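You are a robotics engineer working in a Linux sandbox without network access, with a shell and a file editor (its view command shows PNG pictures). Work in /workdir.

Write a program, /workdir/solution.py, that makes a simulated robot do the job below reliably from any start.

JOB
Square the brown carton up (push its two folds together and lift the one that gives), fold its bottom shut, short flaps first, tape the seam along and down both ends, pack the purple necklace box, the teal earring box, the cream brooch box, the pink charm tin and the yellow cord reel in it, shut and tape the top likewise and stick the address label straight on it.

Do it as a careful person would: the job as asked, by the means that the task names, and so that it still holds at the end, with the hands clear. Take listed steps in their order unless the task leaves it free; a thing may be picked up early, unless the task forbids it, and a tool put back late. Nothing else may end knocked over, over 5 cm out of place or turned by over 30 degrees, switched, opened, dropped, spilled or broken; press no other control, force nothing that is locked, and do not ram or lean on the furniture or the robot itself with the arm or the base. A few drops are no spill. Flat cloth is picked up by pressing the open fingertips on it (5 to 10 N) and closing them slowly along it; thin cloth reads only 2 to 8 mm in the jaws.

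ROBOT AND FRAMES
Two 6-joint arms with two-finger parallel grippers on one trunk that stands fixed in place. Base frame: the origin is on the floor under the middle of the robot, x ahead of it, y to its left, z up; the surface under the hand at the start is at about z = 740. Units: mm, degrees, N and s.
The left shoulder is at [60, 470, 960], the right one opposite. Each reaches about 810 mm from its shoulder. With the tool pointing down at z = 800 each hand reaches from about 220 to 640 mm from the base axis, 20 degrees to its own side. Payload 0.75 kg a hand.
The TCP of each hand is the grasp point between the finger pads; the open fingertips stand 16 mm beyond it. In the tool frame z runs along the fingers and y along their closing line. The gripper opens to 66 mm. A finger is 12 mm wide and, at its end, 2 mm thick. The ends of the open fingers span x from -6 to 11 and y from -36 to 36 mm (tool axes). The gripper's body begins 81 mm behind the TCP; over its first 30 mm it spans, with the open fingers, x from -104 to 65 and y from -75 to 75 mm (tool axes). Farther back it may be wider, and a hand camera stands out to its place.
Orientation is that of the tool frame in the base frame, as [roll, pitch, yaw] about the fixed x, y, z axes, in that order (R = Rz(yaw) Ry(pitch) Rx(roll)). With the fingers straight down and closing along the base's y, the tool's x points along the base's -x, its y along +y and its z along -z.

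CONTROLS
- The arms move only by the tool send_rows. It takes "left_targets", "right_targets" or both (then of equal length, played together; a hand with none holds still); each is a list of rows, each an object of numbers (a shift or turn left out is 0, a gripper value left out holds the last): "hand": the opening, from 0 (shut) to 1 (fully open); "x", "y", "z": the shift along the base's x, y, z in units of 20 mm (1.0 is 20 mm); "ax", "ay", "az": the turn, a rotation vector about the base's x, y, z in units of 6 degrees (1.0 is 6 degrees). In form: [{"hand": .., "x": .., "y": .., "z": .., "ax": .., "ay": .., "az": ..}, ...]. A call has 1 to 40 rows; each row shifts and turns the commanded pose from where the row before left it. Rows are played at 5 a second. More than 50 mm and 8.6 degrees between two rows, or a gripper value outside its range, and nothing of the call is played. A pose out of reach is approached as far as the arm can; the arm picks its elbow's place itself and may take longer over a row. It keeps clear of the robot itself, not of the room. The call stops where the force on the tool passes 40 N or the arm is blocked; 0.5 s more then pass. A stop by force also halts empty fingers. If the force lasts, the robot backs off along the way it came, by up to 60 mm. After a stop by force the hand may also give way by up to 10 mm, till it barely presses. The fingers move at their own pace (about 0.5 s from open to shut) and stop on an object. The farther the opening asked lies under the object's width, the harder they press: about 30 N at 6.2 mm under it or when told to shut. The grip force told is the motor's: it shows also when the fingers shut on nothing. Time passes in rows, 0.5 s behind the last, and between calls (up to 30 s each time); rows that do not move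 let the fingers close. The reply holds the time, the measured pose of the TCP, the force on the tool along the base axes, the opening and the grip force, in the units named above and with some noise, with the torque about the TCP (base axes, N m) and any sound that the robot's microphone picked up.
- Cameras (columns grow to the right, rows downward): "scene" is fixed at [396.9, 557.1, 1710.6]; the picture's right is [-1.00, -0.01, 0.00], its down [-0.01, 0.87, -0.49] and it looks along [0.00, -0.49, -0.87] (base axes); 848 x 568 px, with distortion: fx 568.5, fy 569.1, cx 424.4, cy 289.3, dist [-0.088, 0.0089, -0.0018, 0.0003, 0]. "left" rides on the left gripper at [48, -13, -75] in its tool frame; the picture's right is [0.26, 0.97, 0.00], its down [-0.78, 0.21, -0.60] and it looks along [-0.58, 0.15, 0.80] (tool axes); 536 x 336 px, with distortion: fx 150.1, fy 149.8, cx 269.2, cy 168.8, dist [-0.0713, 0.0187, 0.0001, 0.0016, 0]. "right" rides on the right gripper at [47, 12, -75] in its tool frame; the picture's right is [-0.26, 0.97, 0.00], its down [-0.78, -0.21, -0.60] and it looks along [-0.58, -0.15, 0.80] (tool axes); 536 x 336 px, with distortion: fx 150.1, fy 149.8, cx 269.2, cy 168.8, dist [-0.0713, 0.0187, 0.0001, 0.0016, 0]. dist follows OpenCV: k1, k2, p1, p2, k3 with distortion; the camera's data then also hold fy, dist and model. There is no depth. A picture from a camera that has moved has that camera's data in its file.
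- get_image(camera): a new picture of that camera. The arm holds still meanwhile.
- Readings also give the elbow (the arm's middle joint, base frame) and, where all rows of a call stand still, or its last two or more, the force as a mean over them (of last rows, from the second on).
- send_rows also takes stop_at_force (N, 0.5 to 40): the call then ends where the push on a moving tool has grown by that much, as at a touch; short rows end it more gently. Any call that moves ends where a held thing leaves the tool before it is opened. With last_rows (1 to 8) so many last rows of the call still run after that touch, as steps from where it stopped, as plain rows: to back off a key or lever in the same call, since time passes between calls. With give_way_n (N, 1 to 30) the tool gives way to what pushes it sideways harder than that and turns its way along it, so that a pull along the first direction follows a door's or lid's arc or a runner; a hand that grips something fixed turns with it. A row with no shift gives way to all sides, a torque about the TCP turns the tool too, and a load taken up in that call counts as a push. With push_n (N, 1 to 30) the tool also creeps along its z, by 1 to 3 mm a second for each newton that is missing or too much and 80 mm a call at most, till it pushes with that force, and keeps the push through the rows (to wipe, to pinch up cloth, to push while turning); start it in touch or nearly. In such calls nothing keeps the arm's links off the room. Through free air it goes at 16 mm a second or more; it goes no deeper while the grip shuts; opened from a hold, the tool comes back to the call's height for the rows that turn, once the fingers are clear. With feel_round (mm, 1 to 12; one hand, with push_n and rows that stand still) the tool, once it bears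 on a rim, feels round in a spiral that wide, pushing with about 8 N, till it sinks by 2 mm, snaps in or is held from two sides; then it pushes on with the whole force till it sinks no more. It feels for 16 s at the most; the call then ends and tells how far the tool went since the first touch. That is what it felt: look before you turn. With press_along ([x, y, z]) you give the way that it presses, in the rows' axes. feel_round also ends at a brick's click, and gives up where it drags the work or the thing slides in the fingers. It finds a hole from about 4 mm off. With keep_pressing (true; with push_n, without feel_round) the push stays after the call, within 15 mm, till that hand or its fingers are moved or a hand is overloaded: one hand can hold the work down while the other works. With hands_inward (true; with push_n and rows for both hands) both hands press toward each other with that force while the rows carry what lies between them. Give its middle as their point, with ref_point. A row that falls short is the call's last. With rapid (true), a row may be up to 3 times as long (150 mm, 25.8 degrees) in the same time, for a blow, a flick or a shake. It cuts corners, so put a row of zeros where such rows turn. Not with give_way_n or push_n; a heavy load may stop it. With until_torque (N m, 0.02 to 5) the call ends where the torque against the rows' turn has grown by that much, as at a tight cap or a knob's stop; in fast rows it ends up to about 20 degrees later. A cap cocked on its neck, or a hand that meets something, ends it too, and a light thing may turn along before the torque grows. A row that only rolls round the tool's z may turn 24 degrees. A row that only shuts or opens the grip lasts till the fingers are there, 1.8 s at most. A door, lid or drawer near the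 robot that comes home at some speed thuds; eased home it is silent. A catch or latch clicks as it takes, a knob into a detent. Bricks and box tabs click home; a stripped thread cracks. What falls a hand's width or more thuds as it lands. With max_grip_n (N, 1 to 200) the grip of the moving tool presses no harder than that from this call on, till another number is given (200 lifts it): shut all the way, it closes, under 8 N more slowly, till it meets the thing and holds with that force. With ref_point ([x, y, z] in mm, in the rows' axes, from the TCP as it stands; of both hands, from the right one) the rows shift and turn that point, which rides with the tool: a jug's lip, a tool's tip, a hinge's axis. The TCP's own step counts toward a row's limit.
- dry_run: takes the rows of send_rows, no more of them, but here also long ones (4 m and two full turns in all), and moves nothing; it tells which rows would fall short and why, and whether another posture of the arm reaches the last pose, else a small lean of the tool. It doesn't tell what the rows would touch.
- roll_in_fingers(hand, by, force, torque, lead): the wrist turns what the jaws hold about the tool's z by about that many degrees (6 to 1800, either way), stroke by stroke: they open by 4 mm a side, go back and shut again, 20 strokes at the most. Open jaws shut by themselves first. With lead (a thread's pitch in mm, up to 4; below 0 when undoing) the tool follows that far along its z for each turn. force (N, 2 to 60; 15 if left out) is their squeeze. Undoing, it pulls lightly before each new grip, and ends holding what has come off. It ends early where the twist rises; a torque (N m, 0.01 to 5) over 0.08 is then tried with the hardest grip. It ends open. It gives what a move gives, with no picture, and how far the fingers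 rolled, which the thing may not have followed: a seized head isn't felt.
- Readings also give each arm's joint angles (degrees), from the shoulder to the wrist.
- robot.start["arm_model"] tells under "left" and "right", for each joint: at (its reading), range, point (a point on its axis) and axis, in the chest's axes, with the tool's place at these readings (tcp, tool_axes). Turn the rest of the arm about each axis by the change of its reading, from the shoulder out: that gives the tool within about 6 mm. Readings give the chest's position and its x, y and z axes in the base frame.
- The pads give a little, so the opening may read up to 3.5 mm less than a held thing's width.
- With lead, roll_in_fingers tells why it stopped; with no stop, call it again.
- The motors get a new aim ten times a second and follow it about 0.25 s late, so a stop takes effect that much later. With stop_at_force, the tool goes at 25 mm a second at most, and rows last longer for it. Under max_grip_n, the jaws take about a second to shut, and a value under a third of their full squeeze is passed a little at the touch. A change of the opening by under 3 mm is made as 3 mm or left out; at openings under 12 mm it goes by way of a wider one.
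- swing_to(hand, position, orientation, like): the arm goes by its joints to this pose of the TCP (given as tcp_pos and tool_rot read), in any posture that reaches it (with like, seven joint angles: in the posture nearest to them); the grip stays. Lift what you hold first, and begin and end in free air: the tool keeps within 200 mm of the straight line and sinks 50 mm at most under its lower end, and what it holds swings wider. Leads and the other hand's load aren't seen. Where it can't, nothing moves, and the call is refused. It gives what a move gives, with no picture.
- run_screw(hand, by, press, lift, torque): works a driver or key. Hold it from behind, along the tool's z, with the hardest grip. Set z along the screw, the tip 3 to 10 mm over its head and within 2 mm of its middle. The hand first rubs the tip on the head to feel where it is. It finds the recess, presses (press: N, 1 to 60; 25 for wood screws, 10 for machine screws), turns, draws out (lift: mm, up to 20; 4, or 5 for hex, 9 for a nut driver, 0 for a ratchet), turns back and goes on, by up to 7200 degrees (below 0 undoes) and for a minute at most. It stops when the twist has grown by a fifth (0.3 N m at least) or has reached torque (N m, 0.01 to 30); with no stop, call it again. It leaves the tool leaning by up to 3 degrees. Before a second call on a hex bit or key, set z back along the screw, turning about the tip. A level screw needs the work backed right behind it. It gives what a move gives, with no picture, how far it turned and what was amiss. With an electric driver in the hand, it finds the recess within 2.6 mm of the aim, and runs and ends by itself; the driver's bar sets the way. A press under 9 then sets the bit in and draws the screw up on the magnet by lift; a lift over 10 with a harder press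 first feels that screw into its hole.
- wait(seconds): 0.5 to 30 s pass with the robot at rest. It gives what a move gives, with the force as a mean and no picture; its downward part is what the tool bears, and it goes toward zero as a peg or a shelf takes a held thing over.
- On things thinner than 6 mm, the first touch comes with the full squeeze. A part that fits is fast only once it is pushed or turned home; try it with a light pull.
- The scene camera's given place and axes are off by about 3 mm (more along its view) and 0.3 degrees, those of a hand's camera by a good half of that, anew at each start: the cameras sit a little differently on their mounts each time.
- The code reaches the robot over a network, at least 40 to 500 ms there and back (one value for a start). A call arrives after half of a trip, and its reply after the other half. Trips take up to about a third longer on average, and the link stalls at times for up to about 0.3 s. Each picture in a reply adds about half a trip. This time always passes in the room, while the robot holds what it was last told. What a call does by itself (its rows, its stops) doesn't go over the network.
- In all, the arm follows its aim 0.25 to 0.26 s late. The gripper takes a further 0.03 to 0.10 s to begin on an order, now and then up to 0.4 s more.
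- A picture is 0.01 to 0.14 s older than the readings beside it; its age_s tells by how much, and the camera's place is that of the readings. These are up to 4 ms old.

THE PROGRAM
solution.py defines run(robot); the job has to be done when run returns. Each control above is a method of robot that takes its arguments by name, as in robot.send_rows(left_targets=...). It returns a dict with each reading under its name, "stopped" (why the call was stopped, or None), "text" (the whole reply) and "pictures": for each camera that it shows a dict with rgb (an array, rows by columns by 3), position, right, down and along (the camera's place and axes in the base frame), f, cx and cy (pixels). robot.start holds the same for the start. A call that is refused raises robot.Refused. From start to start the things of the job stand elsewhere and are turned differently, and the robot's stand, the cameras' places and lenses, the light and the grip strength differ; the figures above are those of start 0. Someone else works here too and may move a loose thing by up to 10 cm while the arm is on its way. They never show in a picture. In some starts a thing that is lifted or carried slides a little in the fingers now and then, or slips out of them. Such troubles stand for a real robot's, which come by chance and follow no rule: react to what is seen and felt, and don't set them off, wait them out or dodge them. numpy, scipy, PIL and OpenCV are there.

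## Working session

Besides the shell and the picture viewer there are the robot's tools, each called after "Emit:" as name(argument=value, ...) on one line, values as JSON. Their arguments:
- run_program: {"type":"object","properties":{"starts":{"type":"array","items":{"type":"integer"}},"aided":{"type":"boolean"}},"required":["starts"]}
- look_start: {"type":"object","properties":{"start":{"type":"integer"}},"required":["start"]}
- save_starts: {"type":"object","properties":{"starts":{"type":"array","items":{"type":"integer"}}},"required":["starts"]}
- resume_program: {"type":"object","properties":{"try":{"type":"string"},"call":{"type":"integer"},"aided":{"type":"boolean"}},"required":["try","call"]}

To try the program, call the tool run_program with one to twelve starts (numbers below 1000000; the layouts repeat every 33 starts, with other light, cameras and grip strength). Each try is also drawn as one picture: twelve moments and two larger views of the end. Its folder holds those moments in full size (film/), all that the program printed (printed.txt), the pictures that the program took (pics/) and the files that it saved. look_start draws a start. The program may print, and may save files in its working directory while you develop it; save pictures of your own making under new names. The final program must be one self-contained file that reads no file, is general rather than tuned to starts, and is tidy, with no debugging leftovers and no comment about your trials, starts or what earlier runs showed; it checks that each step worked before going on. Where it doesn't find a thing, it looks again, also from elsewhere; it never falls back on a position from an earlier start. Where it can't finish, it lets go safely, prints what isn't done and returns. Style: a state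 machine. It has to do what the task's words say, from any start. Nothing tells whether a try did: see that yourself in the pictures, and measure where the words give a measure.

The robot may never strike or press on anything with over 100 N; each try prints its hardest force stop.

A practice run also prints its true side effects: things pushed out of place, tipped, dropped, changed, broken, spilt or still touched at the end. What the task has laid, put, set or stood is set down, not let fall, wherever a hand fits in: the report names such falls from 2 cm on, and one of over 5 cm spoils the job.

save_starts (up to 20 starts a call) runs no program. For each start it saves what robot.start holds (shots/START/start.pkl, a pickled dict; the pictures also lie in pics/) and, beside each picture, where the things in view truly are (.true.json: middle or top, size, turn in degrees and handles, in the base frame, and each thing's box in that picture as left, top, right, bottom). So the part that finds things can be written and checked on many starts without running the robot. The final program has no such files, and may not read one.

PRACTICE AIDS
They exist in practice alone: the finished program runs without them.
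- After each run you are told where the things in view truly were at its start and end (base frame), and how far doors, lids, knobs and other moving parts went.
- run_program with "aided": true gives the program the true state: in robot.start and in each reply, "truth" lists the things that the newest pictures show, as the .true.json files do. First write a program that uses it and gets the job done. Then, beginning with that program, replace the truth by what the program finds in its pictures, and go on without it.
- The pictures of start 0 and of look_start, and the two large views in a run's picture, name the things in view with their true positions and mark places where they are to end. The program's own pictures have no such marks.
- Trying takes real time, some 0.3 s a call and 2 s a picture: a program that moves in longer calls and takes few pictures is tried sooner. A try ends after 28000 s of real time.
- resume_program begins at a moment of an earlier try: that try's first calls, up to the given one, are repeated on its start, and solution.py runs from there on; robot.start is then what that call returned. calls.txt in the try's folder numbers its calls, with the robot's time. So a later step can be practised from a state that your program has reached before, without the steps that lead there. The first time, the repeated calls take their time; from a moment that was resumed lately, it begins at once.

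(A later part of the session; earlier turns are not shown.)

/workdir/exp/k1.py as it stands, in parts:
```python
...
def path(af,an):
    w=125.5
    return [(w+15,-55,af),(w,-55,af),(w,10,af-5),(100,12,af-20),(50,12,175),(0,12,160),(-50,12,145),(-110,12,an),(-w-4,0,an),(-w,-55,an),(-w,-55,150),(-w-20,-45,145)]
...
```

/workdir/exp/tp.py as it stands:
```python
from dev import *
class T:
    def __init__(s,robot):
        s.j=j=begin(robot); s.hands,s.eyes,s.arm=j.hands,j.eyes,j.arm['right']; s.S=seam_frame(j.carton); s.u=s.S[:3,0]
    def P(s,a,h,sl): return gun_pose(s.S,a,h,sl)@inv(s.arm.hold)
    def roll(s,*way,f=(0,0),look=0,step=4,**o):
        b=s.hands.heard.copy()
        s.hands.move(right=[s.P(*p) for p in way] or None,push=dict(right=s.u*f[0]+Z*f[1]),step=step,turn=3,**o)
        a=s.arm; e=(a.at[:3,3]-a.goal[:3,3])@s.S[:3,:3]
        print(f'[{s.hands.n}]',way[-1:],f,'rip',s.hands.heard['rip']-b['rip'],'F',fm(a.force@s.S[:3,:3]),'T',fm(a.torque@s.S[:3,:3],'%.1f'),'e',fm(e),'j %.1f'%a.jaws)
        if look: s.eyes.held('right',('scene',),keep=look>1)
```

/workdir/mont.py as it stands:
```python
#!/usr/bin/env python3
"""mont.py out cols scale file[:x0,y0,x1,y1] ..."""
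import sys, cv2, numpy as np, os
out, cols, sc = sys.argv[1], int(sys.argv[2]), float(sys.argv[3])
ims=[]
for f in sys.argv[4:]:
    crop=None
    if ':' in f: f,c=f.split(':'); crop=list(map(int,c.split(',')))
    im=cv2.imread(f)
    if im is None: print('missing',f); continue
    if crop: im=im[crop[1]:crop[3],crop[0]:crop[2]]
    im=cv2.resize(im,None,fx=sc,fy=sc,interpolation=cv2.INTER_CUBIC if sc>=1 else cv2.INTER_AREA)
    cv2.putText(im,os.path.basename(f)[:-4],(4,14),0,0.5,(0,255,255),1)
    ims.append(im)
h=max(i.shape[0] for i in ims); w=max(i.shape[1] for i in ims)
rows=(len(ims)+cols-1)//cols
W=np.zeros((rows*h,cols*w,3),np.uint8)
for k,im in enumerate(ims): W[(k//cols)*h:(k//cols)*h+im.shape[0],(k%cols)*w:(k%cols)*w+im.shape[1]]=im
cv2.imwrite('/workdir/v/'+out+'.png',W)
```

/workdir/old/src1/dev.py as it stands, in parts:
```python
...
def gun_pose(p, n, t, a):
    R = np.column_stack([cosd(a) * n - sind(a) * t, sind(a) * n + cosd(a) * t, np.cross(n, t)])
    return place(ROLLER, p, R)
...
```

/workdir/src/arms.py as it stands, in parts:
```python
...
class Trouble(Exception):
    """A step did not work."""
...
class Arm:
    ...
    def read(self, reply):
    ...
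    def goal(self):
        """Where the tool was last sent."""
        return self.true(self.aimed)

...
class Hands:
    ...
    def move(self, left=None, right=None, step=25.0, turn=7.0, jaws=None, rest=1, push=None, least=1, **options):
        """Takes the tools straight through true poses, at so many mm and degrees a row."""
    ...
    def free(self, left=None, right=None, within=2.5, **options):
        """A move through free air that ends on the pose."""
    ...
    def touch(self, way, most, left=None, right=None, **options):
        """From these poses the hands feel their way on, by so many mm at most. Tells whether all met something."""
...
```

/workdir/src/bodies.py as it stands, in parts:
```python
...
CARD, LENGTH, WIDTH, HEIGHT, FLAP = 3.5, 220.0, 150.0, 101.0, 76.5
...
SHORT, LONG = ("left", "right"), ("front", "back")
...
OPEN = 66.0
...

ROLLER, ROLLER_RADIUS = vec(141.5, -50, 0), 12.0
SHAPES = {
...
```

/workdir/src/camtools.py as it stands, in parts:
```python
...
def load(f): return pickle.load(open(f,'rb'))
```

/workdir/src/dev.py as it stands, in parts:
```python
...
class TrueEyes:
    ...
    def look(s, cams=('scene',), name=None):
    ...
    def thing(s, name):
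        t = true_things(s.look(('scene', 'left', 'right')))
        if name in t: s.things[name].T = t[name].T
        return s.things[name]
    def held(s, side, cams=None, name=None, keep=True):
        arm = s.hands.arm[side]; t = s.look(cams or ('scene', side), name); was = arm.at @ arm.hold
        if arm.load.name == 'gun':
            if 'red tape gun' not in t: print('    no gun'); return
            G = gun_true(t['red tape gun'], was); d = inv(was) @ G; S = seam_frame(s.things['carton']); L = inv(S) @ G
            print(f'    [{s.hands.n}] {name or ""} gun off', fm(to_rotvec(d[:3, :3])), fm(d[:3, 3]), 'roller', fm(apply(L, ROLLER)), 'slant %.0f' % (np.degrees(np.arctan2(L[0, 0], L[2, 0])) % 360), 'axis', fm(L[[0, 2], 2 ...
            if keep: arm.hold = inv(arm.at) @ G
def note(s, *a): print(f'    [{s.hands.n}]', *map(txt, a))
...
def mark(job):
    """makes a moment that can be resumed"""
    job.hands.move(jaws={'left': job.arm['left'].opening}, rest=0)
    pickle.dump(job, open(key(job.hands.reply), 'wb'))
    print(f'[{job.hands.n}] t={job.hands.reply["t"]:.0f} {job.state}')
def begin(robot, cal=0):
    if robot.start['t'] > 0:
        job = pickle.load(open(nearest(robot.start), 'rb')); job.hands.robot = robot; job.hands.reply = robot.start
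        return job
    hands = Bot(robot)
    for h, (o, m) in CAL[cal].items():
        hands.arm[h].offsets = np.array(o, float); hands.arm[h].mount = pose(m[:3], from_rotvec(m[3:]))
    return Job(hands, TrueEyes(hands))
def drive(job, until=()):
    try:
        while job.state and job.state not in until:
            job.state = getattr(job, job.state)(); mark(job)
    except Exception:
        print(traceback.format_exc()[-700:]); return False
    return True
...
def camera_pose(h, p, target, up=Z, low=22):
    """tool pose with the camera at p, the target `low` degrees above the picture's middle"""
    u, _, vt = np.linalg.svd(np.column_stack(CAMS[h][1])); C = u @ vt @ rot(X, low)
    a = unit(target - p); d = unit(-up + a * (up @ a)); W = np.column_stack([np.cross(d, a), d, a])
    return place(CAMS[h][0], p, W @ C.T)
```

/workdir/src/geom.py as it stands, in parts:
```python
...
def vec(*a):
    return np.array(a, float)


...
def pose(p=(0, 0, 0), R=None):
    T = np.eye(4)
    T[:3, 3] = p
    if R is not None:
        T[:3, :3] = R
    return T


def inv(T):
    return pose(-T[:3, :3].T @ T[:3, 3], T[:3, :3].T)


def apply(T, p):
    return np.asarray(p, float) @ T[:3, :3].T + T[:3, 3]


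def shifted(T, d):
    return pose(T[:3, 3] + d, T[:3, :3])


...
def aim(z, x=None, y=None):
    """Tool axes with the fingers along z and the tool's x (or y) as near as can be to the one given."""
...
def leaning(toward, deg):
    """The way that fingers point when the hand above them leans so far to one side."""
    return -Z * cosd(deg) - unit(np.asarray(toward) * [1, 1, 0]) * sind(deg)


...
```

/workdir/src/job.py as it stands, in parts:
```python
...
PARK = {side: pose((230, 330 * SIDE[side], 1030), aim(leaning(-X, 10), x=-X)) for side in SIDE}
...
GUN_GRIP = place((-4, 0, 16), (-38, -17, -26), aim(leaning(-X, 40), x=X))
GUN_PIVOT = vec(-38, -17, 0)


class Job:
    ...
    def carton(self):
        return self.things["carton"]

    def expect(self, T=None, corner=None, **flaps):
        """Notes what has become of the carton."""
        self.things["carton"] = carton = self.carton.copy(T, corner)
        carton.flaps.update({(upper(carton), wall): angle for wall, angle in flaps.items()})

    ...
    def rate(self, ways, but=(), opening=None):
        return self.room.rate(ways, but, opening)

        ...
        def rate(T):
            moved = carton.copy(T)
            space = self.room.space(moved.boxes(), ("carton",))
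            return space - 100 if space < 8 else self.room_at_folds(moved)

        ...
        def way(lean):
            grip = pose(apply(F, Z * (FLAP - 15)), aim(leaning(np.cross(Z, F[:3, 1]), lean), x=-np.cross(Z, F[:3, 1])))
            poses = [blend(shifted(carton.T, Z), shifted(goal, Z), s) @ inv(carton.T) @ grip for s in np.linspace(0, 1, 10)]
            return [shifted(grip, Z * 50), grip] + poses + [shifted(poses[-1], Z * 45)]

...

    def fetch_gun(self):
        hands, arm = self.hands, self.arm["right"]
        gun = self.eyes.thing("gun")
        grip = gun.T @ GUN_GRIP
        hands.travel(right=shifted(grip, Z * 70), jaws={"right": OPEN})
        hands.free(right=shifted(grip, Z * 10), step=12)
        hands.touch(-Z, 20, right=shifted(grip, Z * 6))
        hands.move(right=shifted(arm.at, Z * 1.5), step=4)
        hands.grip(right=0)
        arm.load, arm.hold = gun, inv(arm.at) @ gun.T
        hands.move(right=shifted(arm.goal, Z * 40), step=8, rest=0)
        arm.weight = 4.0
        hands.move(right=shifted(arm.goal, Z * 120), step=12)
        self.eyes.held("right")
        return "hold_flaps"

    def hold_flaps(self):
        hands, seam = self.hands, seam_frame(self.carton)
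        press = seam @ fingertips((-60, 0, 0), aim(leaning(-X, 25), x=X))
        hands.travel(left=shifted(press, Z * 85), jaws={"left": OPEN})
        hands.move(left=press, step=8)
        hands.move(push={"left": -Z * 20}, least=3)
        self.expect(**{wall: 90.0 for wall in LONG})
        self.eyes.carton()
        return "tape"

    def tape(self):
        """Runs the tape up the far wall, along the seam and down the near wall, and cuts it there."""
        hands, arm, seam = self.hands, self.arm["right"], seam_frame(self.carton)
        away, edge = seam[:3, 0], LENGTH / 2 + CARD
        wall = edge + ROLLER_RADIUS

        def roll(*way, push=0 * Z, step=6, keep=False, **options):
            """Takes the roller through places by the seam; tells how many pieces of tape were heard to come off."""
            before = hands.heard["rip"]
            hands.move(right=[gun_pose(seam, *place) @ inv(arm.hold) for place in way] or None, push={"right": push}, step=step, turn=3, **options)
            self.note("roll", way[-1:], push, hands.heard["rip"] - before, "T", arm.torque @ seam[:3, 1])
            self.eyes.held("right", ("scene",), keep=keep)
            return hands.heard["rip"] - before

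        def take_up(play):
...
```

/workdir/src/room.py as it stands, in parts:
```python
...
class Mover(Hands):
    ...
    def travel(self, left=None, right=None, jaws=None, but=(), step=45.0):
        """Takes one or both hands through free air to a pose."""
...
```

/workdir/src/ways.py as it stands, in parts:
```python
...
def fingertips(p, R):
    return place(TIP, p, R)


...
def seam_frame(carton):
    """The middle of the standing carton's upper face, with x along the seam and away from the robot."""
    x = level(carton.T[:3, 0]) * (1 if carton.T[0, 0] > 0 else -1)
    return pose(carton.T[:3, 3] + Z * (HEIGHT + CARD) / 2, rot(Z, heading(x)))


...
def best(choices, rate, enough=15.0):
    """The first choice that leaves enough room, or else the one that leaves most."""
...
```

Emit:
resume_program(try="068_start0", call=107, aided=true)

```text
start 0: the program ran to its end; ended at 338 s after 54 calls; force stops 0; side effects: order carton back bottom is still touched; order gun is still touched; picture: runs/069_start0/film.png
truly, at the start (base frame, mm): brown carton middle [484.0, 89.0, 742.0], turned -87.0 degrees; purple necklace box middle [355.0, 327.0, 765.0], turned 92.0 degrees; teal earring box middle [459.0, 288.0, 767.0], turned 92.0 degrees; cream brooch box middle [451.0, 381.0, 766.0], turned 92.0 degrees; pink charm tin middle [558.0, 296.0, 768.0], turned 95.0 degrees; yellow cord reel middle [551.0, 390.0, 769.0], turned 95.0 degrees; address label middle [405.0, -452.0, 815.0], turned -93.0 degrees; brown carton back bottom flap middle [402.0, -65.0, 751.0], turned to 0.0 degrees (shut 90.0, open 0.0); brown carton back wall middle [491.0, -61.0, 751.0], turned to 178.0 degrees (shut 90.0, open 0.0); brown carton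 front bottom flap middle [396.0, 85.0, 742.0], turned to 0.0 degrees (shut 90.0, open 0.0); brown carton left bottom flap middle [398.0, 120.0, 748.0], turned to 0.0 degrees (shut 90.0, open 0.0); brown carton back top flap middle [580.0, -57.0, 751.0], turned to 0.0 degrees (shut 90.0, open 0.0); brown carton left wall middle [483.0, 124.0, 748.0], turned to 2.0 degrees (shut 90.0, open 0.0); red tape gun middle [450.0, -293.0, 769.0], turned -3.0 degrees; grey project board middle [460.0, 336.0, 745.0], turned 95.0 degrees; brown carton front top flap middle [573.0, 92.0, 742.0], turned to 0.0 degrees (shut 90.0, open 0.0)
truly, at the end (base frame, mm): brown carton middle [318.0, -94.0, 866.0], turned -30.0 degrees; purple necklace box middle [355.0, 327.0, 765.0], turned 92.0 degrees; brown carton inside top [356.0, -27.0, 911.0], turned -30.0 degrees; teal earring box middle [459.0, 288.0, 767.0], turned 92.0 degrees; cream brooch box middle [451.0, 381.0, 766.0], turned 92.0 degrees; pink charm tin middle [558.0, 296.0, 768.0], turned 95.0 degrees; yellow cord reel middle [551.0, 390.0, 769.0], turned 95.0 degrees; address label middle [405.0, -452.0, 815.0], turned -93.0 degrees; brown carton back bottom flap middle [381.0, 3.0, 917.0], turned to 90.4 degrees (shut 90.0, open 0.0); brown carton back wall middle [401.0, 36.0, 866.0], turned to 92.5 degrees (shut 90.0, open 0.0); red tape gun middle [236.0, 43.0, 1013.0], turned -33.0 degrees; brown carton right bottom flap middle [424.0, -65.0, 911.0], turned to 93.3 degrees (shut 90.0, open 0.0); brown carton left bottom flap middle [295.0, 7.0, 910.0], turned to 95.3 degrees (shut 90.0, open 0.0); brown carton front bottom flap middle [337.0, -61.0, 917.0], turned to 90.3 degrees (shut 90.0, open 0.0); brown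 carton left wall middle [263.0, 28.0, 866.0], turned to 87.5 degrees (shut 90.0, open 0.0); brown carton right wall middle [456.0, -85.0, 866.0], turned to 87.5 degrees (shut 90.0, open 0.0)
truly, parts that move: brown carton back bottom flap turns from 90 (shut) to 0 (open) degrees: 0 at the start, 0 to 90.4 on the way, 90.4 at the end; brown carton back wall turns from 90 (shut) to 0 (open) degrees: 178 at the start, 92.5 to 178 on the way, 92.5 at the end; brown carton front bottom flap turns from 90 (shut) to 0 (open) degrees: 0 at the start, 0 to 90.4 on the way, 90.3 at the end; brown carton left bottom flap turns from 90 (shut) to 0 (open) degrees: 0 at the start, 0 to 95.3 on the way, 95.3 at the end; brown carton back top flap turns from 90 (shut) to 0 (open) degrees: 0 at the start, 0 to 0 on the way, 0 at the end; brown carton left wall turns from 90 (shut) to 0 (open) degrees: 2 at the start, 2 to 87.5 on the way, 87.5 at the end; brown carton front top flap turns from 90 (shut) to 0 (open) degrees: 0 at the start, 0 to 0 on the way, 0 at the end; brown carton right bottom flap turns from 90 (shut) to 0 (open) degrees: 93.4 at the start, 93.3 to 93.4 on the way, 93.3 at the end
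5 j 22.1
    [123]  gun off -3,-0,-0 -0,-1,-0 roller 108,-3,12 slant 186 axis 3,1 j=22
[124] ((108, 11, 175),) (0, -7) rip 1 F 9,19,10 T -0.3,0.3,0.1 e 1,1,-1 j 21.8
    [125]  gun off 3,0,-2 -0,-1,0 roller 100,2,12 slant 178 axis -4,0 j=22
[126] ((20, 11, 165),) (0, -7) rip 4 F 1,7,0 T 0.5,0.0,0.1 e 1,0,-0 j 21.8
    [127]  gun off -1,0,-0 -0,-0,-0 roller 20,0,11 slant 165 axis 1,0 j=22
[134] ((-108, 11, 150),) (0, -7) rip 6 F 7,-13,-9 T 0.3,0.2,0.2 e -5,1,-6 j 21.8
    [135]  gun off -1,-0,-2 -1,-1,-0 roller -120,-2,4 slant 152 axis 0,1 j=22
[136] t=301 tape
[137] ((-110, 13, 135),) (0, 0) rip 0 F 15,-19,-11 T 0.1,0.6,0.2 e -3,0,1 j 21.8
    [138]  gun off -1,0,-0 -0,2,-0 roller -116,0,12 slant 136 axis 0,0 j=22
[139] ((-125, -2, 126),) (0, 0) rip 0 F 3,-3,-1 T -0.2,0.4,-0.1 e -1,-1,-4 j 21.8
    [140]  gun off 0,-1,-0 0,-0,0 roller -129,-4,-8 slant 127 axis -1,0 j=22
[141] ((-125, -2, 126),) (8, 0) rip 0 F -21,20,-3 T -0.0,0.5,-0.3 e 6,3,-5 j 21.8
    [142]  gun off 1,0,-2 0,-1,0 roller -126,1,-12 slant 129 axis -2,-1 j=22
[143] ((-125, -10, 126),) (8, 0) rip 0 F -7,5,0 T -0.1,0.8,-0.2 e 6,3,-4 j 21.8
[144] ((-125, -18, 126),) (8, 0) rip 1 F -9,6,2 T -0.2,0.8,-0.3 e 7,3,-5 j 21.8
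[145] ((-125, -26, 126),) (8, 0) rip 0 F -4,0,2 T -0.2,0.6,-0.3 e 6,3,0 j 21.8
    [146]  gun off 0,-1,-2 1,-2,1 roller -127,-3,-34 slant 129 axis -3,-0 j=22
[147] ((-125, -34, 126),) (8, 0) rip 0 F -4,1,2 T -0.2,0.5,-0.3 e 6,4,-1 j 21.8
[148] ((-125, -42, 126),) (8, 0) rip 0 F -5,1,2 T -0.2,0.6,-0.3 e 7,4,-0 j 21.8
[149] ((-125, -50, 126),) (8, 0) rip 0 F -6,2,2 T -0.2,0.7,-0.4 e 6,3,-1 j 21.8
[150] ((-125, -58, 126),) (8, 0) rip 0 F -6,2,2 T -0.2,0.7,-0.3 e 7,3,0 j 21.8
[151] ((-125, -66, 126),) (8, 0) rip 0 F -5,-0,2 T -0.2,0.6,-0.4 e 6,3,-0 j 21.8
    [152]  gun off 0,-1,-1 0,-1,1 roller -126,-3,-72 slant 129 axis -3,-0 j=22
[153] t=326 tape
[154] ((-125, -62, 134),) (8, 0) rip 0 F -19,21,-5 T 0.1,0.3,-0.2 e 9,4,-5 j 21.8
    [155]  gun off 0,-1,-2 1,-3,0 roller -126,-1,-75 slant 137 axis -3,0 j=22
[156] ((-125, -62, 142),) (8, 0) rip 0 F -19,18,-0 T -0.0,0.3,-0.4 e 4,3,0 j 21.8
    [157]  gun off 1,-1,-2 0,-4,1 roller -133,-0,-68 slant 145 axis -3,-0 j=22
[158] ((-125, -62, 150),) (8, 0) rip 0 F -19,17,1 T -0.0,0.5,-0.4 e -0,1,6 j 21.8
    [159]  gun off -0,-1,-2 0,-5,2 roller -143,-1,-62 slant 154 axis -2,0 j=22
[160] ((-125, -62, 158),) (8, 0) rip 0 F -17,15,4 T -0.0,0.5,-0.3 e -2,1,11 j 22.1
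    [161]  gun off 1,-2,-4 1,-7,2 roller -153,-0,-56 slant 164 axis -3,-0 j=22
```

```bash
cd /workdir/runs/069_start0; head -18 printed.txt;  python3 /workdir/mont.py m 2 2.6 0127s.png:300,160,540,340 0138s.png:300,160,540,340 0152s.png:300,160,540,340 0161s.png:300,160,540,340
```

```text
[108] ((125, -62, 200),) (-9, 0) rip 0 F 19,20,-2 T -0.1,-0.5,0.3 e -10,5,-5 j 21.8
    [109]  gun off 0,0,2 -0,2,-1 roller 126,3,-73 slant 197 axis 2,-0 j=22
[110] ((125, -54, 200),) (-9, 0) rip 0 F -10,-19,-10 T 0.2,-1.2,-0.2 e -10,5,-0 j 22.1
[111] ((125, -46, 200),) (-9, 0) rip 0 F -7,-14,-8 T 0.4,-0.7,-0.1 e -9,5,-0 j 22.1
[112] ((125, -38, 200),) (-9, 0) rip 0 F -12,-21,-12 T 0.4,-0.8,-0.1 e -10,5,0 j 22.1
    [113]  gun off 1,-0,3 0,2,1 roller 128,3,-46 slant 196 axis 1,0 j=22
[114] ((125, -30, 200),) (-9, 0) rip 1 F -10,-18,-12 T 0.4,-0.7,-0.1 e -10,5,-3 j 22.1
[115] ((125, -22, 200),) (-9, 0) rip 0 F -12,-22,-14 T 0.4,-0.7,-0.1 e -10,5,-0 j 22.1
[116] ((125, -14, 200),) (-9, 0) rip 0 F -12,-20,-14 T 0.5,-0.8,-0.2 e -10,5,-2 j 22.1
[117] ((125, -6, 200),) (-9, 0) rip 0 F -14,-23,-15 T 0.5,-0.7,-0.1 e -10,5,0 j 22.1
    [118]  gun off 2,0,3 0,2,1 roller 127,4,-13 slant 196 axis 1,-0 j=22
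[119] ((125, 0, 200),) (-9, 0) rip 0 F -12,-21,-14 T 0.4,-0.7,-0.1 e -10,5,-2 j 22.1
[120] ((125, 4, 200),) (-3, 0) rip 0 F -13,-17,-12 T 0.1,-0.2,-0.1 e -6,4,1 j 22.1
    [121]  gun off 3,0,3 -0,3,1 roller 128,4,-1 slant 197 axis -2,1 j=22
[122] ((111, 15, 185),) (0, 0) rip 0 F 14,25,7 T -0.2,0.3,0.2 e 1,1,-5 j 22.1
    [123]  gun off -3,-0,-0 -0,-1,-0 roller 108,-3,12 slant 186 axis 3,1 j=22
[124] ((108, 11, 175),) (0, -7) rip 1 F 9,19,10 T -0.3,0.3,0.1 e 1,1,-1 j 21.8
    [125]  gun off 3,0,-2 -0,-1,0 roller 100,2,12 slant 178 axis -4,0 j=22
```

View /workdir/v/m.png

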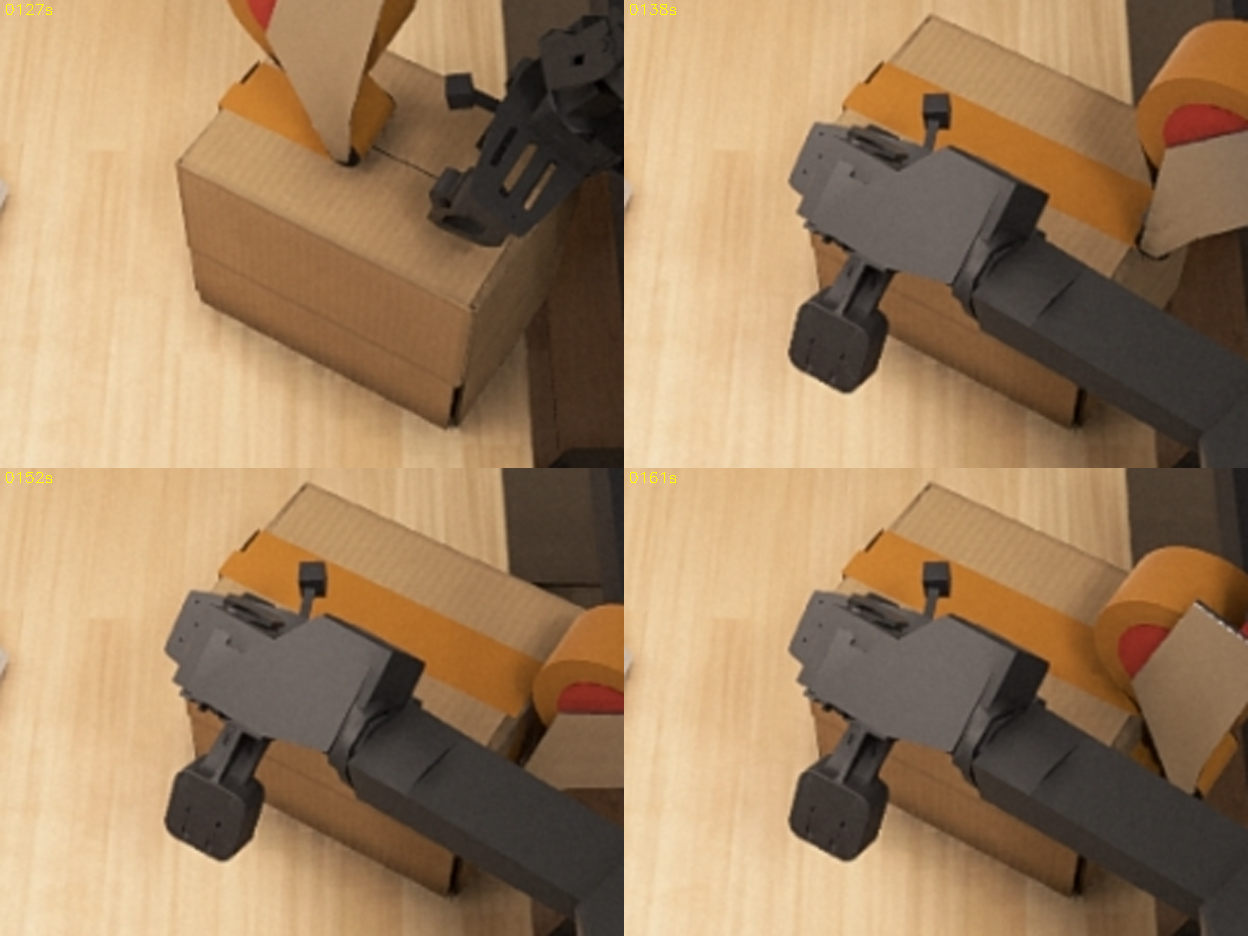

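```bash
cd /workdir; cat > solution.py <<'E'
import sys; sys.path[:0]=['/workdir/src','/workdir/exp']
from tp import *
def run(robot):
    t=T(robot); W=125; hands=t.hands; L=hands.arm['left']
    for h in (-55,-40,-30,-20,-12,-4,-20,-36):
        t.roll((-W,h,124),f=(11,0),look=h in(-55,-12,-36))
    for a in (130,136,142,148,154):
        t.roll((-W,-36,a),f=(8,0),look=1)
        if hands.heard['snap']: break
    for d in (10,20,30,40):
        t.roll((-W-d,-36+d,135))
    t.roll((-W-35,60,150),step=12)
    hands.move(left=shifted(L.goal,Z*40),push=dict(left=0*Z))
    hands.travel(right=pose((330,-330,1080),t.arm.goal[:3,:3]))
    mark(t.j)
    for k,(p,tg) in enumerate((((-190,60,30),(-113,0,-20)),((190,110,70),(113,0,-20)))):
        p,tg=apply(t.S,p),apply(t.S,tg)
        Ts=[camera_pose('left',p,tg,up=rot(tg-p,a)@Z,low=lo) for a in (0,-40,40,90,-90,180) for lo in (22,5)]
        Tb,r=best(Ts,lambda T:t.j.rate({'left':[T]}),10); print(r)
        if r>0: hands.travel(left=Tb); t.eyes.look(('left',))
E
```

```text
(no output)
```

Emit:
resume_program(try="069_start0", call=153, aided=true)

```text
start 0: the program ran to its end; ended at 388 s after 32 calls; force stops 0; side effects: order gun is still touched; picture: runs/070_start0/film.png
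truly, at the start (base frame, mm): brown carton middle [484.0, 89.0, 742.0], turned -87.0 degrees; purple necklace box middle [355.0, 327.0, 765.0], turned 92.0 degrees; teal earring box middle [459.0, 288.0, 767.0], turned 92.0 degrees; cream brooch box middle [451.0, 381.0, 766.0], turned 92.0 degrees; pink charm tin middle [558.0, 296.0, 768.0], turned 95.0 degrees; yellow cord reel middle [551.0, 390.0, 769.0], turned 95.0 degrees; address label middle [405.0, -452.0, 815.0], turned -93.0 degrees; brown carton back bottom flap middle [402.0, -65.0, 751.0], turned to 0.0 degrees (shut 90.0, open 0.0); brown carton back wall middle [491.0, -61.0, 751.0], turned to 178.0 degrees (shut 90.0, open 0.0); brown carton front bottom flap middle [396.0, 85.0, 742.0], turned to 0.0 degrees (shut 90.0, open 0.0); brown carton left bottom flap middle [398.0, 120.0, 748.0], turned to 0.0 degrees (shut 90.0, open 0.0); brown carton back top flap middle [580.0, -57.0, 751.0], turned to 0.0 degrees (shut 90.0, open 0.0); brown carton left wall middle [483.0, 124.0, 748.0], turned to 2.0 degrees (shut 90.0, open 0.0); red tape gun middle [450.0, -293.0, 769.0], turned -3.0 degrees; grey project board middle [460.0, 336.0, 745.0], turned 95.0 degrees; brown carton front top flap middle [573.0, 92.0, 742.0], turned to 0.0 degrees (shut 90.0, open 0.0)
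truly, at the end (base frame, mm): brown carton middle [317.0, -91.0, 866.0], turned -30.0 degrees; purple necklace box middle [355.0, 327.0, 765.0], turned 92.0 degrees; brown carton inside top [356.0, -25.0, 911.0], turned -30.0 degrees; teal earring box middle [459.0, 288.0, 767.0], turned 92.0 degrees; cream brooch box middle [451.0, 381.0, 766.0], turned 92.0 degrees; pink charm tin middle [558.0, 296.0, 768.0], turned 95.0 degrees; yellow cord reel middle [551.0, 390.0, 769.0], turned 95.0 degrees; address label middle [405.0, -452.0, 815.0], turned -93.0 degrees; brown carton left wall middle [262.0, 30.0, 866.0], turned to 87.4 degrees (shut 90.0, open 0.0); brown carton left bottom flap middle [294.0, 9.0, 910.0], turned to 95.3 degrees (shut 90.0, open 0.0); red tape gun middle [358.0, -363.0, 1034.0], turned -30.0 degrees; brown carton left top flap middle [262.0, 30.0, 782.0], turned to 0.0 degrees (shut 90.0, open 0.0); brown carton front bottom flap middle [337.0, -58.0, 917.0], turned to 90.2 degrees (shut 90.0, open 0.0); brown carton back bottom flap middle [381.0, 5.0, 917.0], turned to 90.4 degrees (shut 90.0, open 0.0); brown carton back wall middle [400.0, 38.0, 866.0], turned to 92.6 degrees (shut 90.0, open 0.0); brown carton front top flap middle [317.0, -91.0, 778.0], turned to 0.2 degrees (shut 90.0, open 0.0)
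truly, parts that move: brown carton back bottom flap turns from 90 (shut) to 0 (open) degrees: 0 at the start, 0 to 90.4 on the way, 90.4 at the end; brown carton back wall turns from 90 (shut) to 0 (open) degrees: 178 at the start, 92.6 to 178 on the way, 92.6 at the end; brown carton front bottom flap turns from 90 (shut) to 0 (open) degrees: 0 at the start, 0 to 90.4 on the way, 90.2 at the end; brown carton left bottom flap turns from 90 (shut) to 0 (open) degrees: 0 at the start, 0 to 95.3 on the way, 95.3 at the end; brown carton back top flap turns from 90 (shut) to 0 (open) degrees: 0 at the start, 0 to 2 on the way, 2 at the end; brown carton left wall turns from 90 (shut) to 0 (open) degrees: 2 at the start, 2 to 87.4 on the way, 87.4 at the end; brown carton front top flap turns from 90 (shut) to 0 (open) degrees: 0 at the start, 0 to 0.2 on the way, 0.2 at the end; brown carton right bottom flap turns from 90 (shut) to 0 (open) degrees: 93.4 at the start, 93.3 to 93.4 on the way, 93.3 at the end
[154] ((-125, -55, 124),) (11, 0) rip 0 F 14,-18,-6 T 0.0,1.1,0.3 e 11,5,-1 j 21.8
    [155]  gun off -1,-1,-3 1,-3,0 roller -127,-1,-68 slant 129 axis -3,0 j=22
[156] ((-125, -40, 124),) (11, 0) rip 0 F -5,3,-12 T 0.3,0.8,0.4 e 12,6,-5 j 22.1
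[157] ((-125, -30, 124),) (11, 0) rip 0 F -3,2,-13 T 0.4,0.7,0.5 e 12,7,-2 j 22.1
[158] ((-125, -20, 124),) (11, 0) rip 0 F -4,4,-14 T 0.4,0.8,0.4 e 13,6,-4 j 22.1
[159] ((-125, -12, 124),) (11, 0) rip 0 F -5,4,-12 T 0.4,0.8,0.4 e 13,6,-5 j 22.1
    [160]  gun off -0,-0,-4 2,-4,0 roller -127,1,-31 slant 130 axis -2,0 j=22
[161] ((-125, -4, 124),) (11, 0) rip 0 F -4,2,-12 T 0.2,0.9,0.3 e 13,6,-4 j 22.1
[162] ((-125, -20, 124),) (11, 0) rip 0 F -10,6,2 T -0.2,0.8,-0.3 e 13,5,1 j 22.1
[163] ((-125, -36, 124),) (11, 0) rip 0 F -4,1,1 T -0.1,0.6,-0.3 e 12,6,-0 j 22.1
    [164]  gun off -1,0,-4 2,-4,-0 roller -126,1,-49 slant 129 axis -2,0 j=22
[165] ((-125, -36, 130),) (8, 0) rip 0 F -18,21,-5 T 0.1,0.1,-0.3 e 13,6,-5 j 22.4
    [166]  gun off 0,-0,-4 1,-4,0 roller -127,0,-51 slant 135 axis -3,-0 j=22
[167] ((-125, -36, 136),) (8, 0) rip 0 F -18,21,-4 T 0.0,0.2,-0.3 e 12,6,-5 j 22.4
    [168]  gun off 0,-0,-4 2,-5,0 roller -127,2,-51 slant 141 axis -3,-0 j=22
[169] ((-125, -36, 142),) (8, 0) rip 0 F -16,21,-2 T 0.1,0.1,-0.3 e 12,5,-5 j 22.4
    [170]  gun off -0,0,-4 1,-6,0 roller -131,2,-50 slant 147 axis -2,0 j=22
[171] ((-125, -36, 148),) (8, 0) rip 0 F -15,20,-3 T -0.0,0.2,-0.4 e 11,5,-5 j 22.4
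    [172]  gun off 0,0,-5 2,-6,0 roller -133,3,-49 slant 153 axis -2,0 j=22
[173] ((-125, -36, 154),) (8, 0) rip 0 F -14,20,0 T -0.1,0.2,-0.3 e 10,4,-3 j 22.4
    [174]  gun off 0,-0,-4 2,-6,1 roller -133,2,-45 slant 159 axis -2,0 j=22
[175] ((-135, -26, 135),) (0, 0) rip 0 F 11,-11,-7 T 0.1,0.6,0.3 e -2,2,1 j 22.4
[176] ((-145, -16, 135),) (0, 0) rip 0 F 18,-20,-9 T 0.3,0.3,0.3 e -2,2,0 j 22.4
[177] ((-155, -6, 135),) (0, 0) rip 0 F 19,-21,-10 T 0.4,0.2,0.3 e -2,2,1 j 22.4
[178] ((-165, 4, 135),) (0, 0) rip 0 F 20,-21,-12 T 0.4,0.2,0.3 e -2,2,1 j 22.4
    [179] heard: snap
[179] ((-160, 60, 150),) (0, 0) rip 0 F -6,10,-5 T 0.3,0.2,0.0 e -2,3,-2 j 22.4
[182] t=374 tape
19.869745436533286
-1000.0
```

```bash
cd /workdir/runs/070_start0; ls *.png; python3 /workdir/mont.py m 1 2.0 018[3-9]l.png; python3 /workdir/mont.py n 2 3.5 0166s.png:380,190,560,340 0174s.png:380,190,560,340 film/11*.png:380,190,560,340 2>/dev/null; ls film
```

```text
0155s.png
0160s.png
0164s.png
0166s.png
0168s.png
0170s.png
0172s.png
0174s.png
0185l.png
film.png
missing film/11*.png
00_234s.png
01_246s.png
02_278s.png
03_294s.png
04_326s.png
05_328s.png
06_341s.png
07_343s.png
08_349s.png
09_352s.png
10_374s.png
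11_388s.png
```

View /workdir/v/m.png

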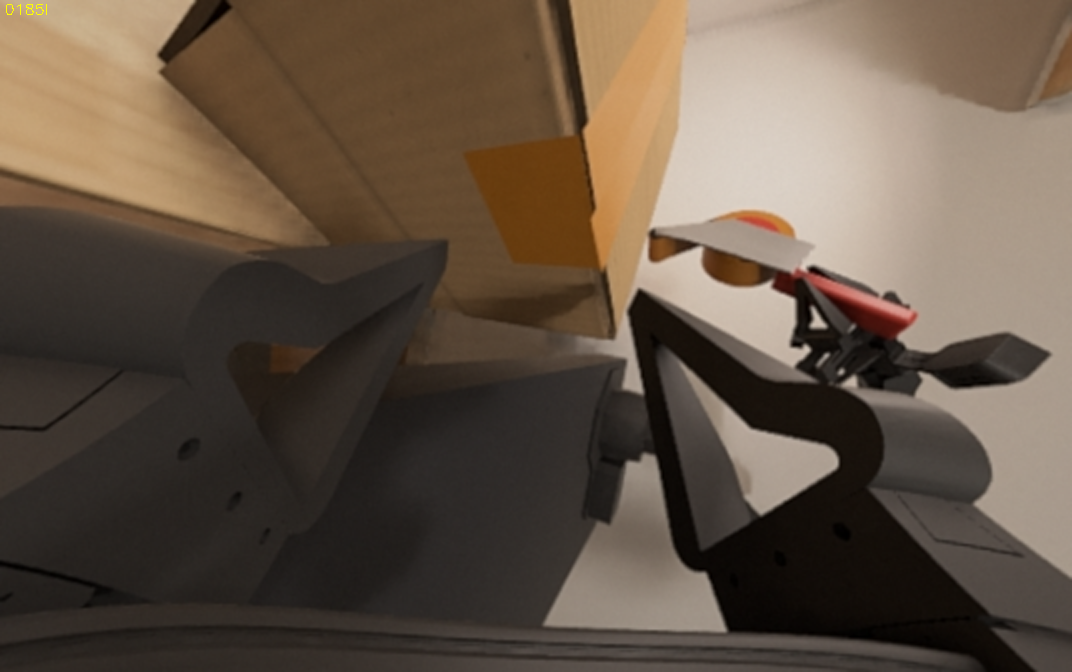

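```bash
cd /workdir
cd src; python3 - <<'E'
s=open('job.py').read()
a=s.index("    def fetch_gun(self):")
s=s[:a]+'''    def fetch_gun(self):
        hands, arm = self.hands, self.arm["right"]
        gun = self.eyes.thing("gun")
        grip = gun.T @ GUN_GRIP
        hands.travel(right=shifted(grip, Z * 70), jaws={"right": OPEN})
        hands.free(right=shifted(grip, Z * 12), step=12, within=4)
        hands.touch(-Z, 21, right=shifted(grip, Z * 6))
        hands.move(right=shifted(arm.at, Z * 1.5), step=4)
        hands.grip(right=0)
        arm.load, arm.hold = gun, inv(arm.at) @ gun.T
        hands.move(right=shifted(arm.goal, Z * 40), step=8, rest=0)
        arm.weight = 4.0
        hands.move(right=shifted(arm.goal, Z * 120), step=12)
        self.eyes.held("right")
        return "hold_flaps"

    def press(self, T, above):
        """The left hand comes down on the carton and stays there, pressing."""
        self.hands.travel(left=shifted(T, Z * above), jaws={"left": OPEN})
        self.hands.move(left=T, step=8, rest=0)
        self.hands.move(push={"left": -Z * 20}, least=3)

    def let_up(self):
        self.hands.move(left=shifted(self.arm["left"].goal, Z * 25), push={"left": 0 * Z}, step=10)

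    def hold_flaps(self):
        self.press(seam_frame(self.carton) @ fingertips((-60, 0, 0), aim(leaning(-X, 25), x=X)), 85)
        self.expect(**{wall: 90.0 for wall in LONG})
        self.eyes.carton()
        self.aside = 0.0
        return "tape_far_end"

    def roll(self, *way, along=0.0, down=0.0, step=4, **options):
        """Takes the gun's roller through places by the seam, pressing so; tells how often tape was heard to come off."""
        hands, seam = self.hands, seam_frame(self.carton) @ pose(Y * self.aside)
        before = hands.heard["rip"]
        hands.move(right=[gun_pose(seam, *place) @ inv(self.arm["right"].hold) for place in way] or None,
                   push={"right": seam[:3, 0] * along - Z * down}, step=step, turn=3, **options)
        self.note("roll", way[-1:], along, down, "rips", hands.heard["rip"] - before)
        return hands.heard["rip"] - before

    def tape_far_end(self):
        """Sticks the tape's end on the far wall and brings it up over the edge."""
        self.hands.travel(right=gun_pose(seam_frame(self.carton), RIM + 30, 40, 190) @ inv(self.arm["right"].hold), step=25)
        self.eyes.held("right")
        for self.aside, force in TAPE_TRIES:
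            self.roll((RIM + 14, 0, FAR_SLANT), (RIM + 14, -46, FAR_SLANT), step=12, rest=0)
            self.roll((RIM, -46, FAR_SLANT), along=-force, least=4)
            if self.roll((RIM, -18, FAR_SLANT), along=-force, step=3):
                break
        else:
            raise Trouble("the tape does not stick to the far wall")
        self.roll((RIM, 0, FAR_SLANT), along=-force)
        self.roll((RIM, 8, FAR_SLANT), least=3)
        self.eyes.held("right")
        self.roll((RIM, 12, FAR_SLANT - 5), (RIM - 6, 19, 190), (LENGTH / 2, 20, 185), (LENGTH / 2 - 6, 16, 175), rest=0)
        return "tape_seam"

    def lay(self, start, end):
        """Rolls along a stretch of the seam, again if need be, till the tape is heard to stick all the way."""
        slant = lambda along: np.interp(along, (-100, 100), (150, 172))
        wanted, heard, middle = round((start - end) / 20), 0, self.aside
        for aside in (0, 12, -12):
            self.aside = middle + aside
            self.roll((start, 16, slant(start)), step=12, rest=0)
            heard += self.roll((start, ROLLER_RADIUS, slant(start)), down=8, least=2)
            heard += self.roll((end, ROLLER_RADIUS, slant(end)), down=8, step=5)
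            if heard >= wanted:
                return
            self.roll((end, 20, slant(end)))
        raise Trouble("the tape does not stick along the seam")

    def tape_seam(self):
        """Tapes the far half of the seam, moves the holding hand aside and tapes the near half."""
        self.lay(LENGTH / 2 - 6, 22)
        self.let_up()
        self.press(seam_frame(self.carton) @ fingertips((0, 56, 0), aim(leaning(Y, 35), x=-Y)), 25)
        self.lay(22, 10 - LENGTH / 2)
        return "tape_near_end"

    def tape_near_end(self):
        """Rolls the tape down the near wall and draws the gun away till the tape parts."""
        self.roll((10 - LENGTH / 2, 15, 138), least=2)
        self.eyes.held("right")
        self.roll((6 - RIM, 16, 132), (-RIM - 4, 8, NEAR_SLANT), rest=0)
        middle = self.aside
        for aside, force in TAPE_TRIES:
            self.aside = middle + aside
            self.roll((-RIM - 5, 0, NEAR_SLANT), rest=0)
            self.roll((-RIM, 0, NEAR_SLANT), along=force, least=4)
            if self.roll((-RIM, -36, NEAR_SLANT), along=force, step=3):
                break
            self.roll((-RIM - 8, -36, NEAR_SLANT))
        else:
            raise Trouble("the tape does not stick to the near wall")
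        self.eyes.held("right", ("scene",), keep=False)
        self.roll((-RIM - 25, -25, 132), step=6, rest=0)
        self.roll((-RIM - 35, 30, 145), (-RIM - 35, 85, 155), step=12)
        self.let_up()
        return "return_gun"

    def return_gun(self):
        hands, arm = self.hands, self.arm["right"]
        home = self.homes["gun"]
        hands.travel(left=PARK["left"], right=shifted(home @ GUN_GRIP, Z * 80), step=25)
        self.eyes.held("right")
        down = home @ GUN_GRIP
        hands.free(right=shifted(down, Z * 30), step=12, within=4)
        arm.weight = 2.0
        hands.touch(-Z, 24, right=shifted(down, Z * 9))
        hands.move(right=shifted(arm.at, Z * 1.5), step=4)
        arm.load.T, arm.load, arm.weight = home, None, 0.0
        hands.grip(right=OPEN)
        hands.move(right=shifted(arm.goal, Z * 80))
        self.eyes.thing("gun")
        return "flip"
'''
s=s.replace("GUN_PIVOT = vec(-38, -17, 0)\n","""RIM = LENGTH / 2 + CARD + ROLLER_RADIUS          # from the carton's middle to the roller's on an end wall
FAR_SLANT, NEAR_SLANT = 200.0, 126.0
TAPE_TRIES = ((0, 10), (0, 13), (14, 12), (-14, 12))      # how far off the seam, and how hard
""")
open('job.py','w').write(s)
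s=open('bodies.py').read()
s=s.replace("vec(141.5, -50, 0), 12.0","vec(141.5, -50, 0), 11.5")
open('bodies.py','w').write(s)
E
cd /workdir; cat > solution.py <<'E'
import sys; sys.path[:0]=['/workdir/src','/workdir/exp']
from dev import *
def run(robot):
    j=begin(robot); j.aside=0; j.state='tape_far_end'; drive(j,('flip',))
E
```

```text
(no output)
```

Emit:
resume_program(try="064_start0", call=100, aided=true)

```text
start 0: the program ran to its end; ended at 258 s after 15 calls; force stops 0; side effects: order carton back bottom is still touched; order carton front bottom is still touched; order gun is still touched; picture: runs/071_start0/film.png
truly, at the start (base frame, mm): brown carton middle [484.0, 89.0, 742.0], turned -87.0 degrees; purple necklace box middle [355.0, 327.0, 765.0], turned 92.0 degrees; teal earring box middle [459.0, 288.0, 767.0], turned 92.0 degrees; cream brooch box middle [451.0, 381.0, 766.0], turned 92.0 degrees; pink charm tin middle [558.0, 296.0, 768.0], turned 95.0 degrees; yellow cord reel middle [551.0, 390.0, 769.0], turned 95.0 degrees; address label middle [405.0, -452.0, 815.0], turned -93.0 degrees; brown carton back bottom flap middle [402.0, -65.0, 751.0], turned to 0.0 degrees (shut 90.0, open 0.0); brown carton back wall middle [491.0, -61.0, 751.0], turned to 178.0 degrees (shut 90.0, open 0.0); brown carton front bottom flap middle [396.0, 85.0, 742.0], turned to 0.0 degrees (shut 90.0, open 0.0); brown carton left bottom flap middle [398.0, 120.0, 748.0], turned to 0.0 degrees (shut 90.0, open 0.0); brown carton back top flap middle [580.0, -57.0, 751.0], turned to 0.0 degrees (shut 90.0, open 0.0); brown carton left wall middle [483.0, 124.0, 748.0], turned to 2.0 degrees (shut 90.0, open 0.0);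 red tape gun middle [450.0, -293.0, 769.0], turned -3.0 degrees; grey project board middle [460.0, 336.0, 745.0], turned 95.0 degrees; brown carton front top flap middle [573.0, 92.0, 742.0], turned to 0.0 degrees (shut 90.0, open 0.0)
truly, at the end (base frame, mm): brown carton middle [317.0, -93.0, 866.0], turned -30.0 degrees; purple necklace box middle [355.0, 327.0, 765.0], turned 92.0 degrees; brown carton inside top [356.0, -27.0, 911.0], turned -30.0 degrees; teal earring box middle [459.0, 288.0, 767.0], turned 92.0 degrees; cream brooch box middle [451.0, 381.0, 766.0], turned 92.0 degrees; pink charm tin middle [558.0, 296.0, 768.0], turned 95.0 degrees; yellow cord reel middle [551.0, 390.0, 769.0], turned 95.0 degrees; address label middle [405.0, -452.0, 815.0], turned -93.0 degrees; brown carton left bottom flap middle [294.0, 7.0, 910.0], turned to 95.3 degrees (shut 90.0, open 0.0); brown carton front bottom flap middle [337.0, -60.0, 917.0], turned to 90.4 degrees (shut 90.0, open 0.0); brown carton back bottom flap middle [381.0, 3.0, 917.0], turned to 89.8 degrees (shut 90.0, open 0.0); brown carton left wall middle [263.0, 28.0, 866.0], turned to 87.4 degrees (shut 90.0, open 0.0); red tape gun middle [535.0, -139.0, 1016.0], turned 151.0 degrees; brown carton back wall middle [401.0, 36.0, 866.0], turned to 92.6 degrees (shut 90.0, open 0.0); brown carton right bottom flap middle [423.0, -65.0, 911.0], turned to 93.3 degrees (shut 90.0, open 0.0); brown carton left top flap middle [263.0, 28.0, 782.0], turned to 0.0 degrees (shut 90.0, open 0.0)
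truly, parts that move: brown carton back bottom flap turns from 90 (shut) to 0 (open) degrees: 0 at the start, 0 to 89.8 on the way, 89.8 at the end; brown carton back wall turns from 90 (shut) to 0 (open) degrees: 178 at the start, 92.6 to 178 on the way, 92.6 at the end; brown carton front bottom flap turns from 90 (shut) to 0 (open) degrees: 0 at the start, 0 to 90.4 on the way, 90.4 at the end; brown carton left bottom flap turns from 90 (shut) to 0 (open) degrees: 0 at the start, 0 to 95.3 on the way, 95.3 at the end; brown carton back top flap turns from 90 (shut) to 0 (open) degrees: 0 at the start, 0 to 0 on the way, 0 at the end; brown carton left wall turns from 90 (shut) to 0 (open) degrees: 2 at the start, 2 to 87.4 on the way, 87.4 at the end; brown carton front top flap turns from 90 (shut) to 0 (open) degrees: 0 at the start, 0 to 0 on the way, 0 at the end; brown carton right bottom flap turns from 90 (shut) to 0 (open) degrees: 93.4 at the start, 93.3 to 93.4 on the way, 93.3 at the end
    [103]  gun off -0,1,-1 2,-2,3 roller 151,1,40 slant 191 axis 0,-1 j=22
    [104] roll ((139.0, -46, 200.0),) 0.0 0.0 rips 0
    [105] roll ((125.0, -46, 200.0),) -10 0.0 rips 0
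    [106] roll ((125.0, -18, 200.0),) -10 0.0 rips 0
    [107] roll ((139.0, -46, 200.0),) 0.0 0.0 rips 0
    [108] roll ((125.0, -46, 200.0),) -13 0.0 rips 0
    [109] roll ((125.0, -18, 200.0),) -13 0.0 rips 0
    [110] roll ((139.0, -46, 200.0),) 0.0 0.0 rips 0
    [111] roll ((125.0, -46, 200.0),) -12 0.0 rips 0
    [112] roll ((125.0, -18, 200.0),) -12 0.0 rips 0
    [113] roll ((139.0, -46, 200.0),) 0.0 0.0 rips 0
    [114] roll ((125.0, -46, 200.0),) -12 0.0 rips 0
    [115] roll ((125.0, -18, 200.0),) -12 0.0 rips 0
Traceback (most recent call last):
  File "/workdir/src/dev.py", line 126, in drive
    job.state = getattr(job, job.state)(); mark(job)
                ~~~~~~~~~~~~~~~~~~~~~~~^^
  File "/workdir/src/job.py", line 305, in tape_far_end
    raise Trouble("the tape does not stick to the far wall")
arms.Trouble: the tape does not stick to the far wall
```

```bash
cd /workdir; cat > solution.py <<'E'
import sys; sys.path[:0]=['/workdir/src','/workdir/exp']
from tp import *
def run(robot):
    t=T(robot); W=125; A=200; hands=t.hands
    t.hands.travel(right=t.P(W+30,40,190),step=25); t.eyes.held('right')
    t.roll((W+14,0,A),(W+14,-46,A),step=12,rest=0)
    t.roll((W,-46,A),f=(-10,0),least=4,look=1); mark(t.j)
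    for h in (-40,-34,-28,-22,-16,-10,-4,2):
        t.roll((W,h,A),f=(-10,0),look=1,step=3)
E
```

```text
(no output)
```

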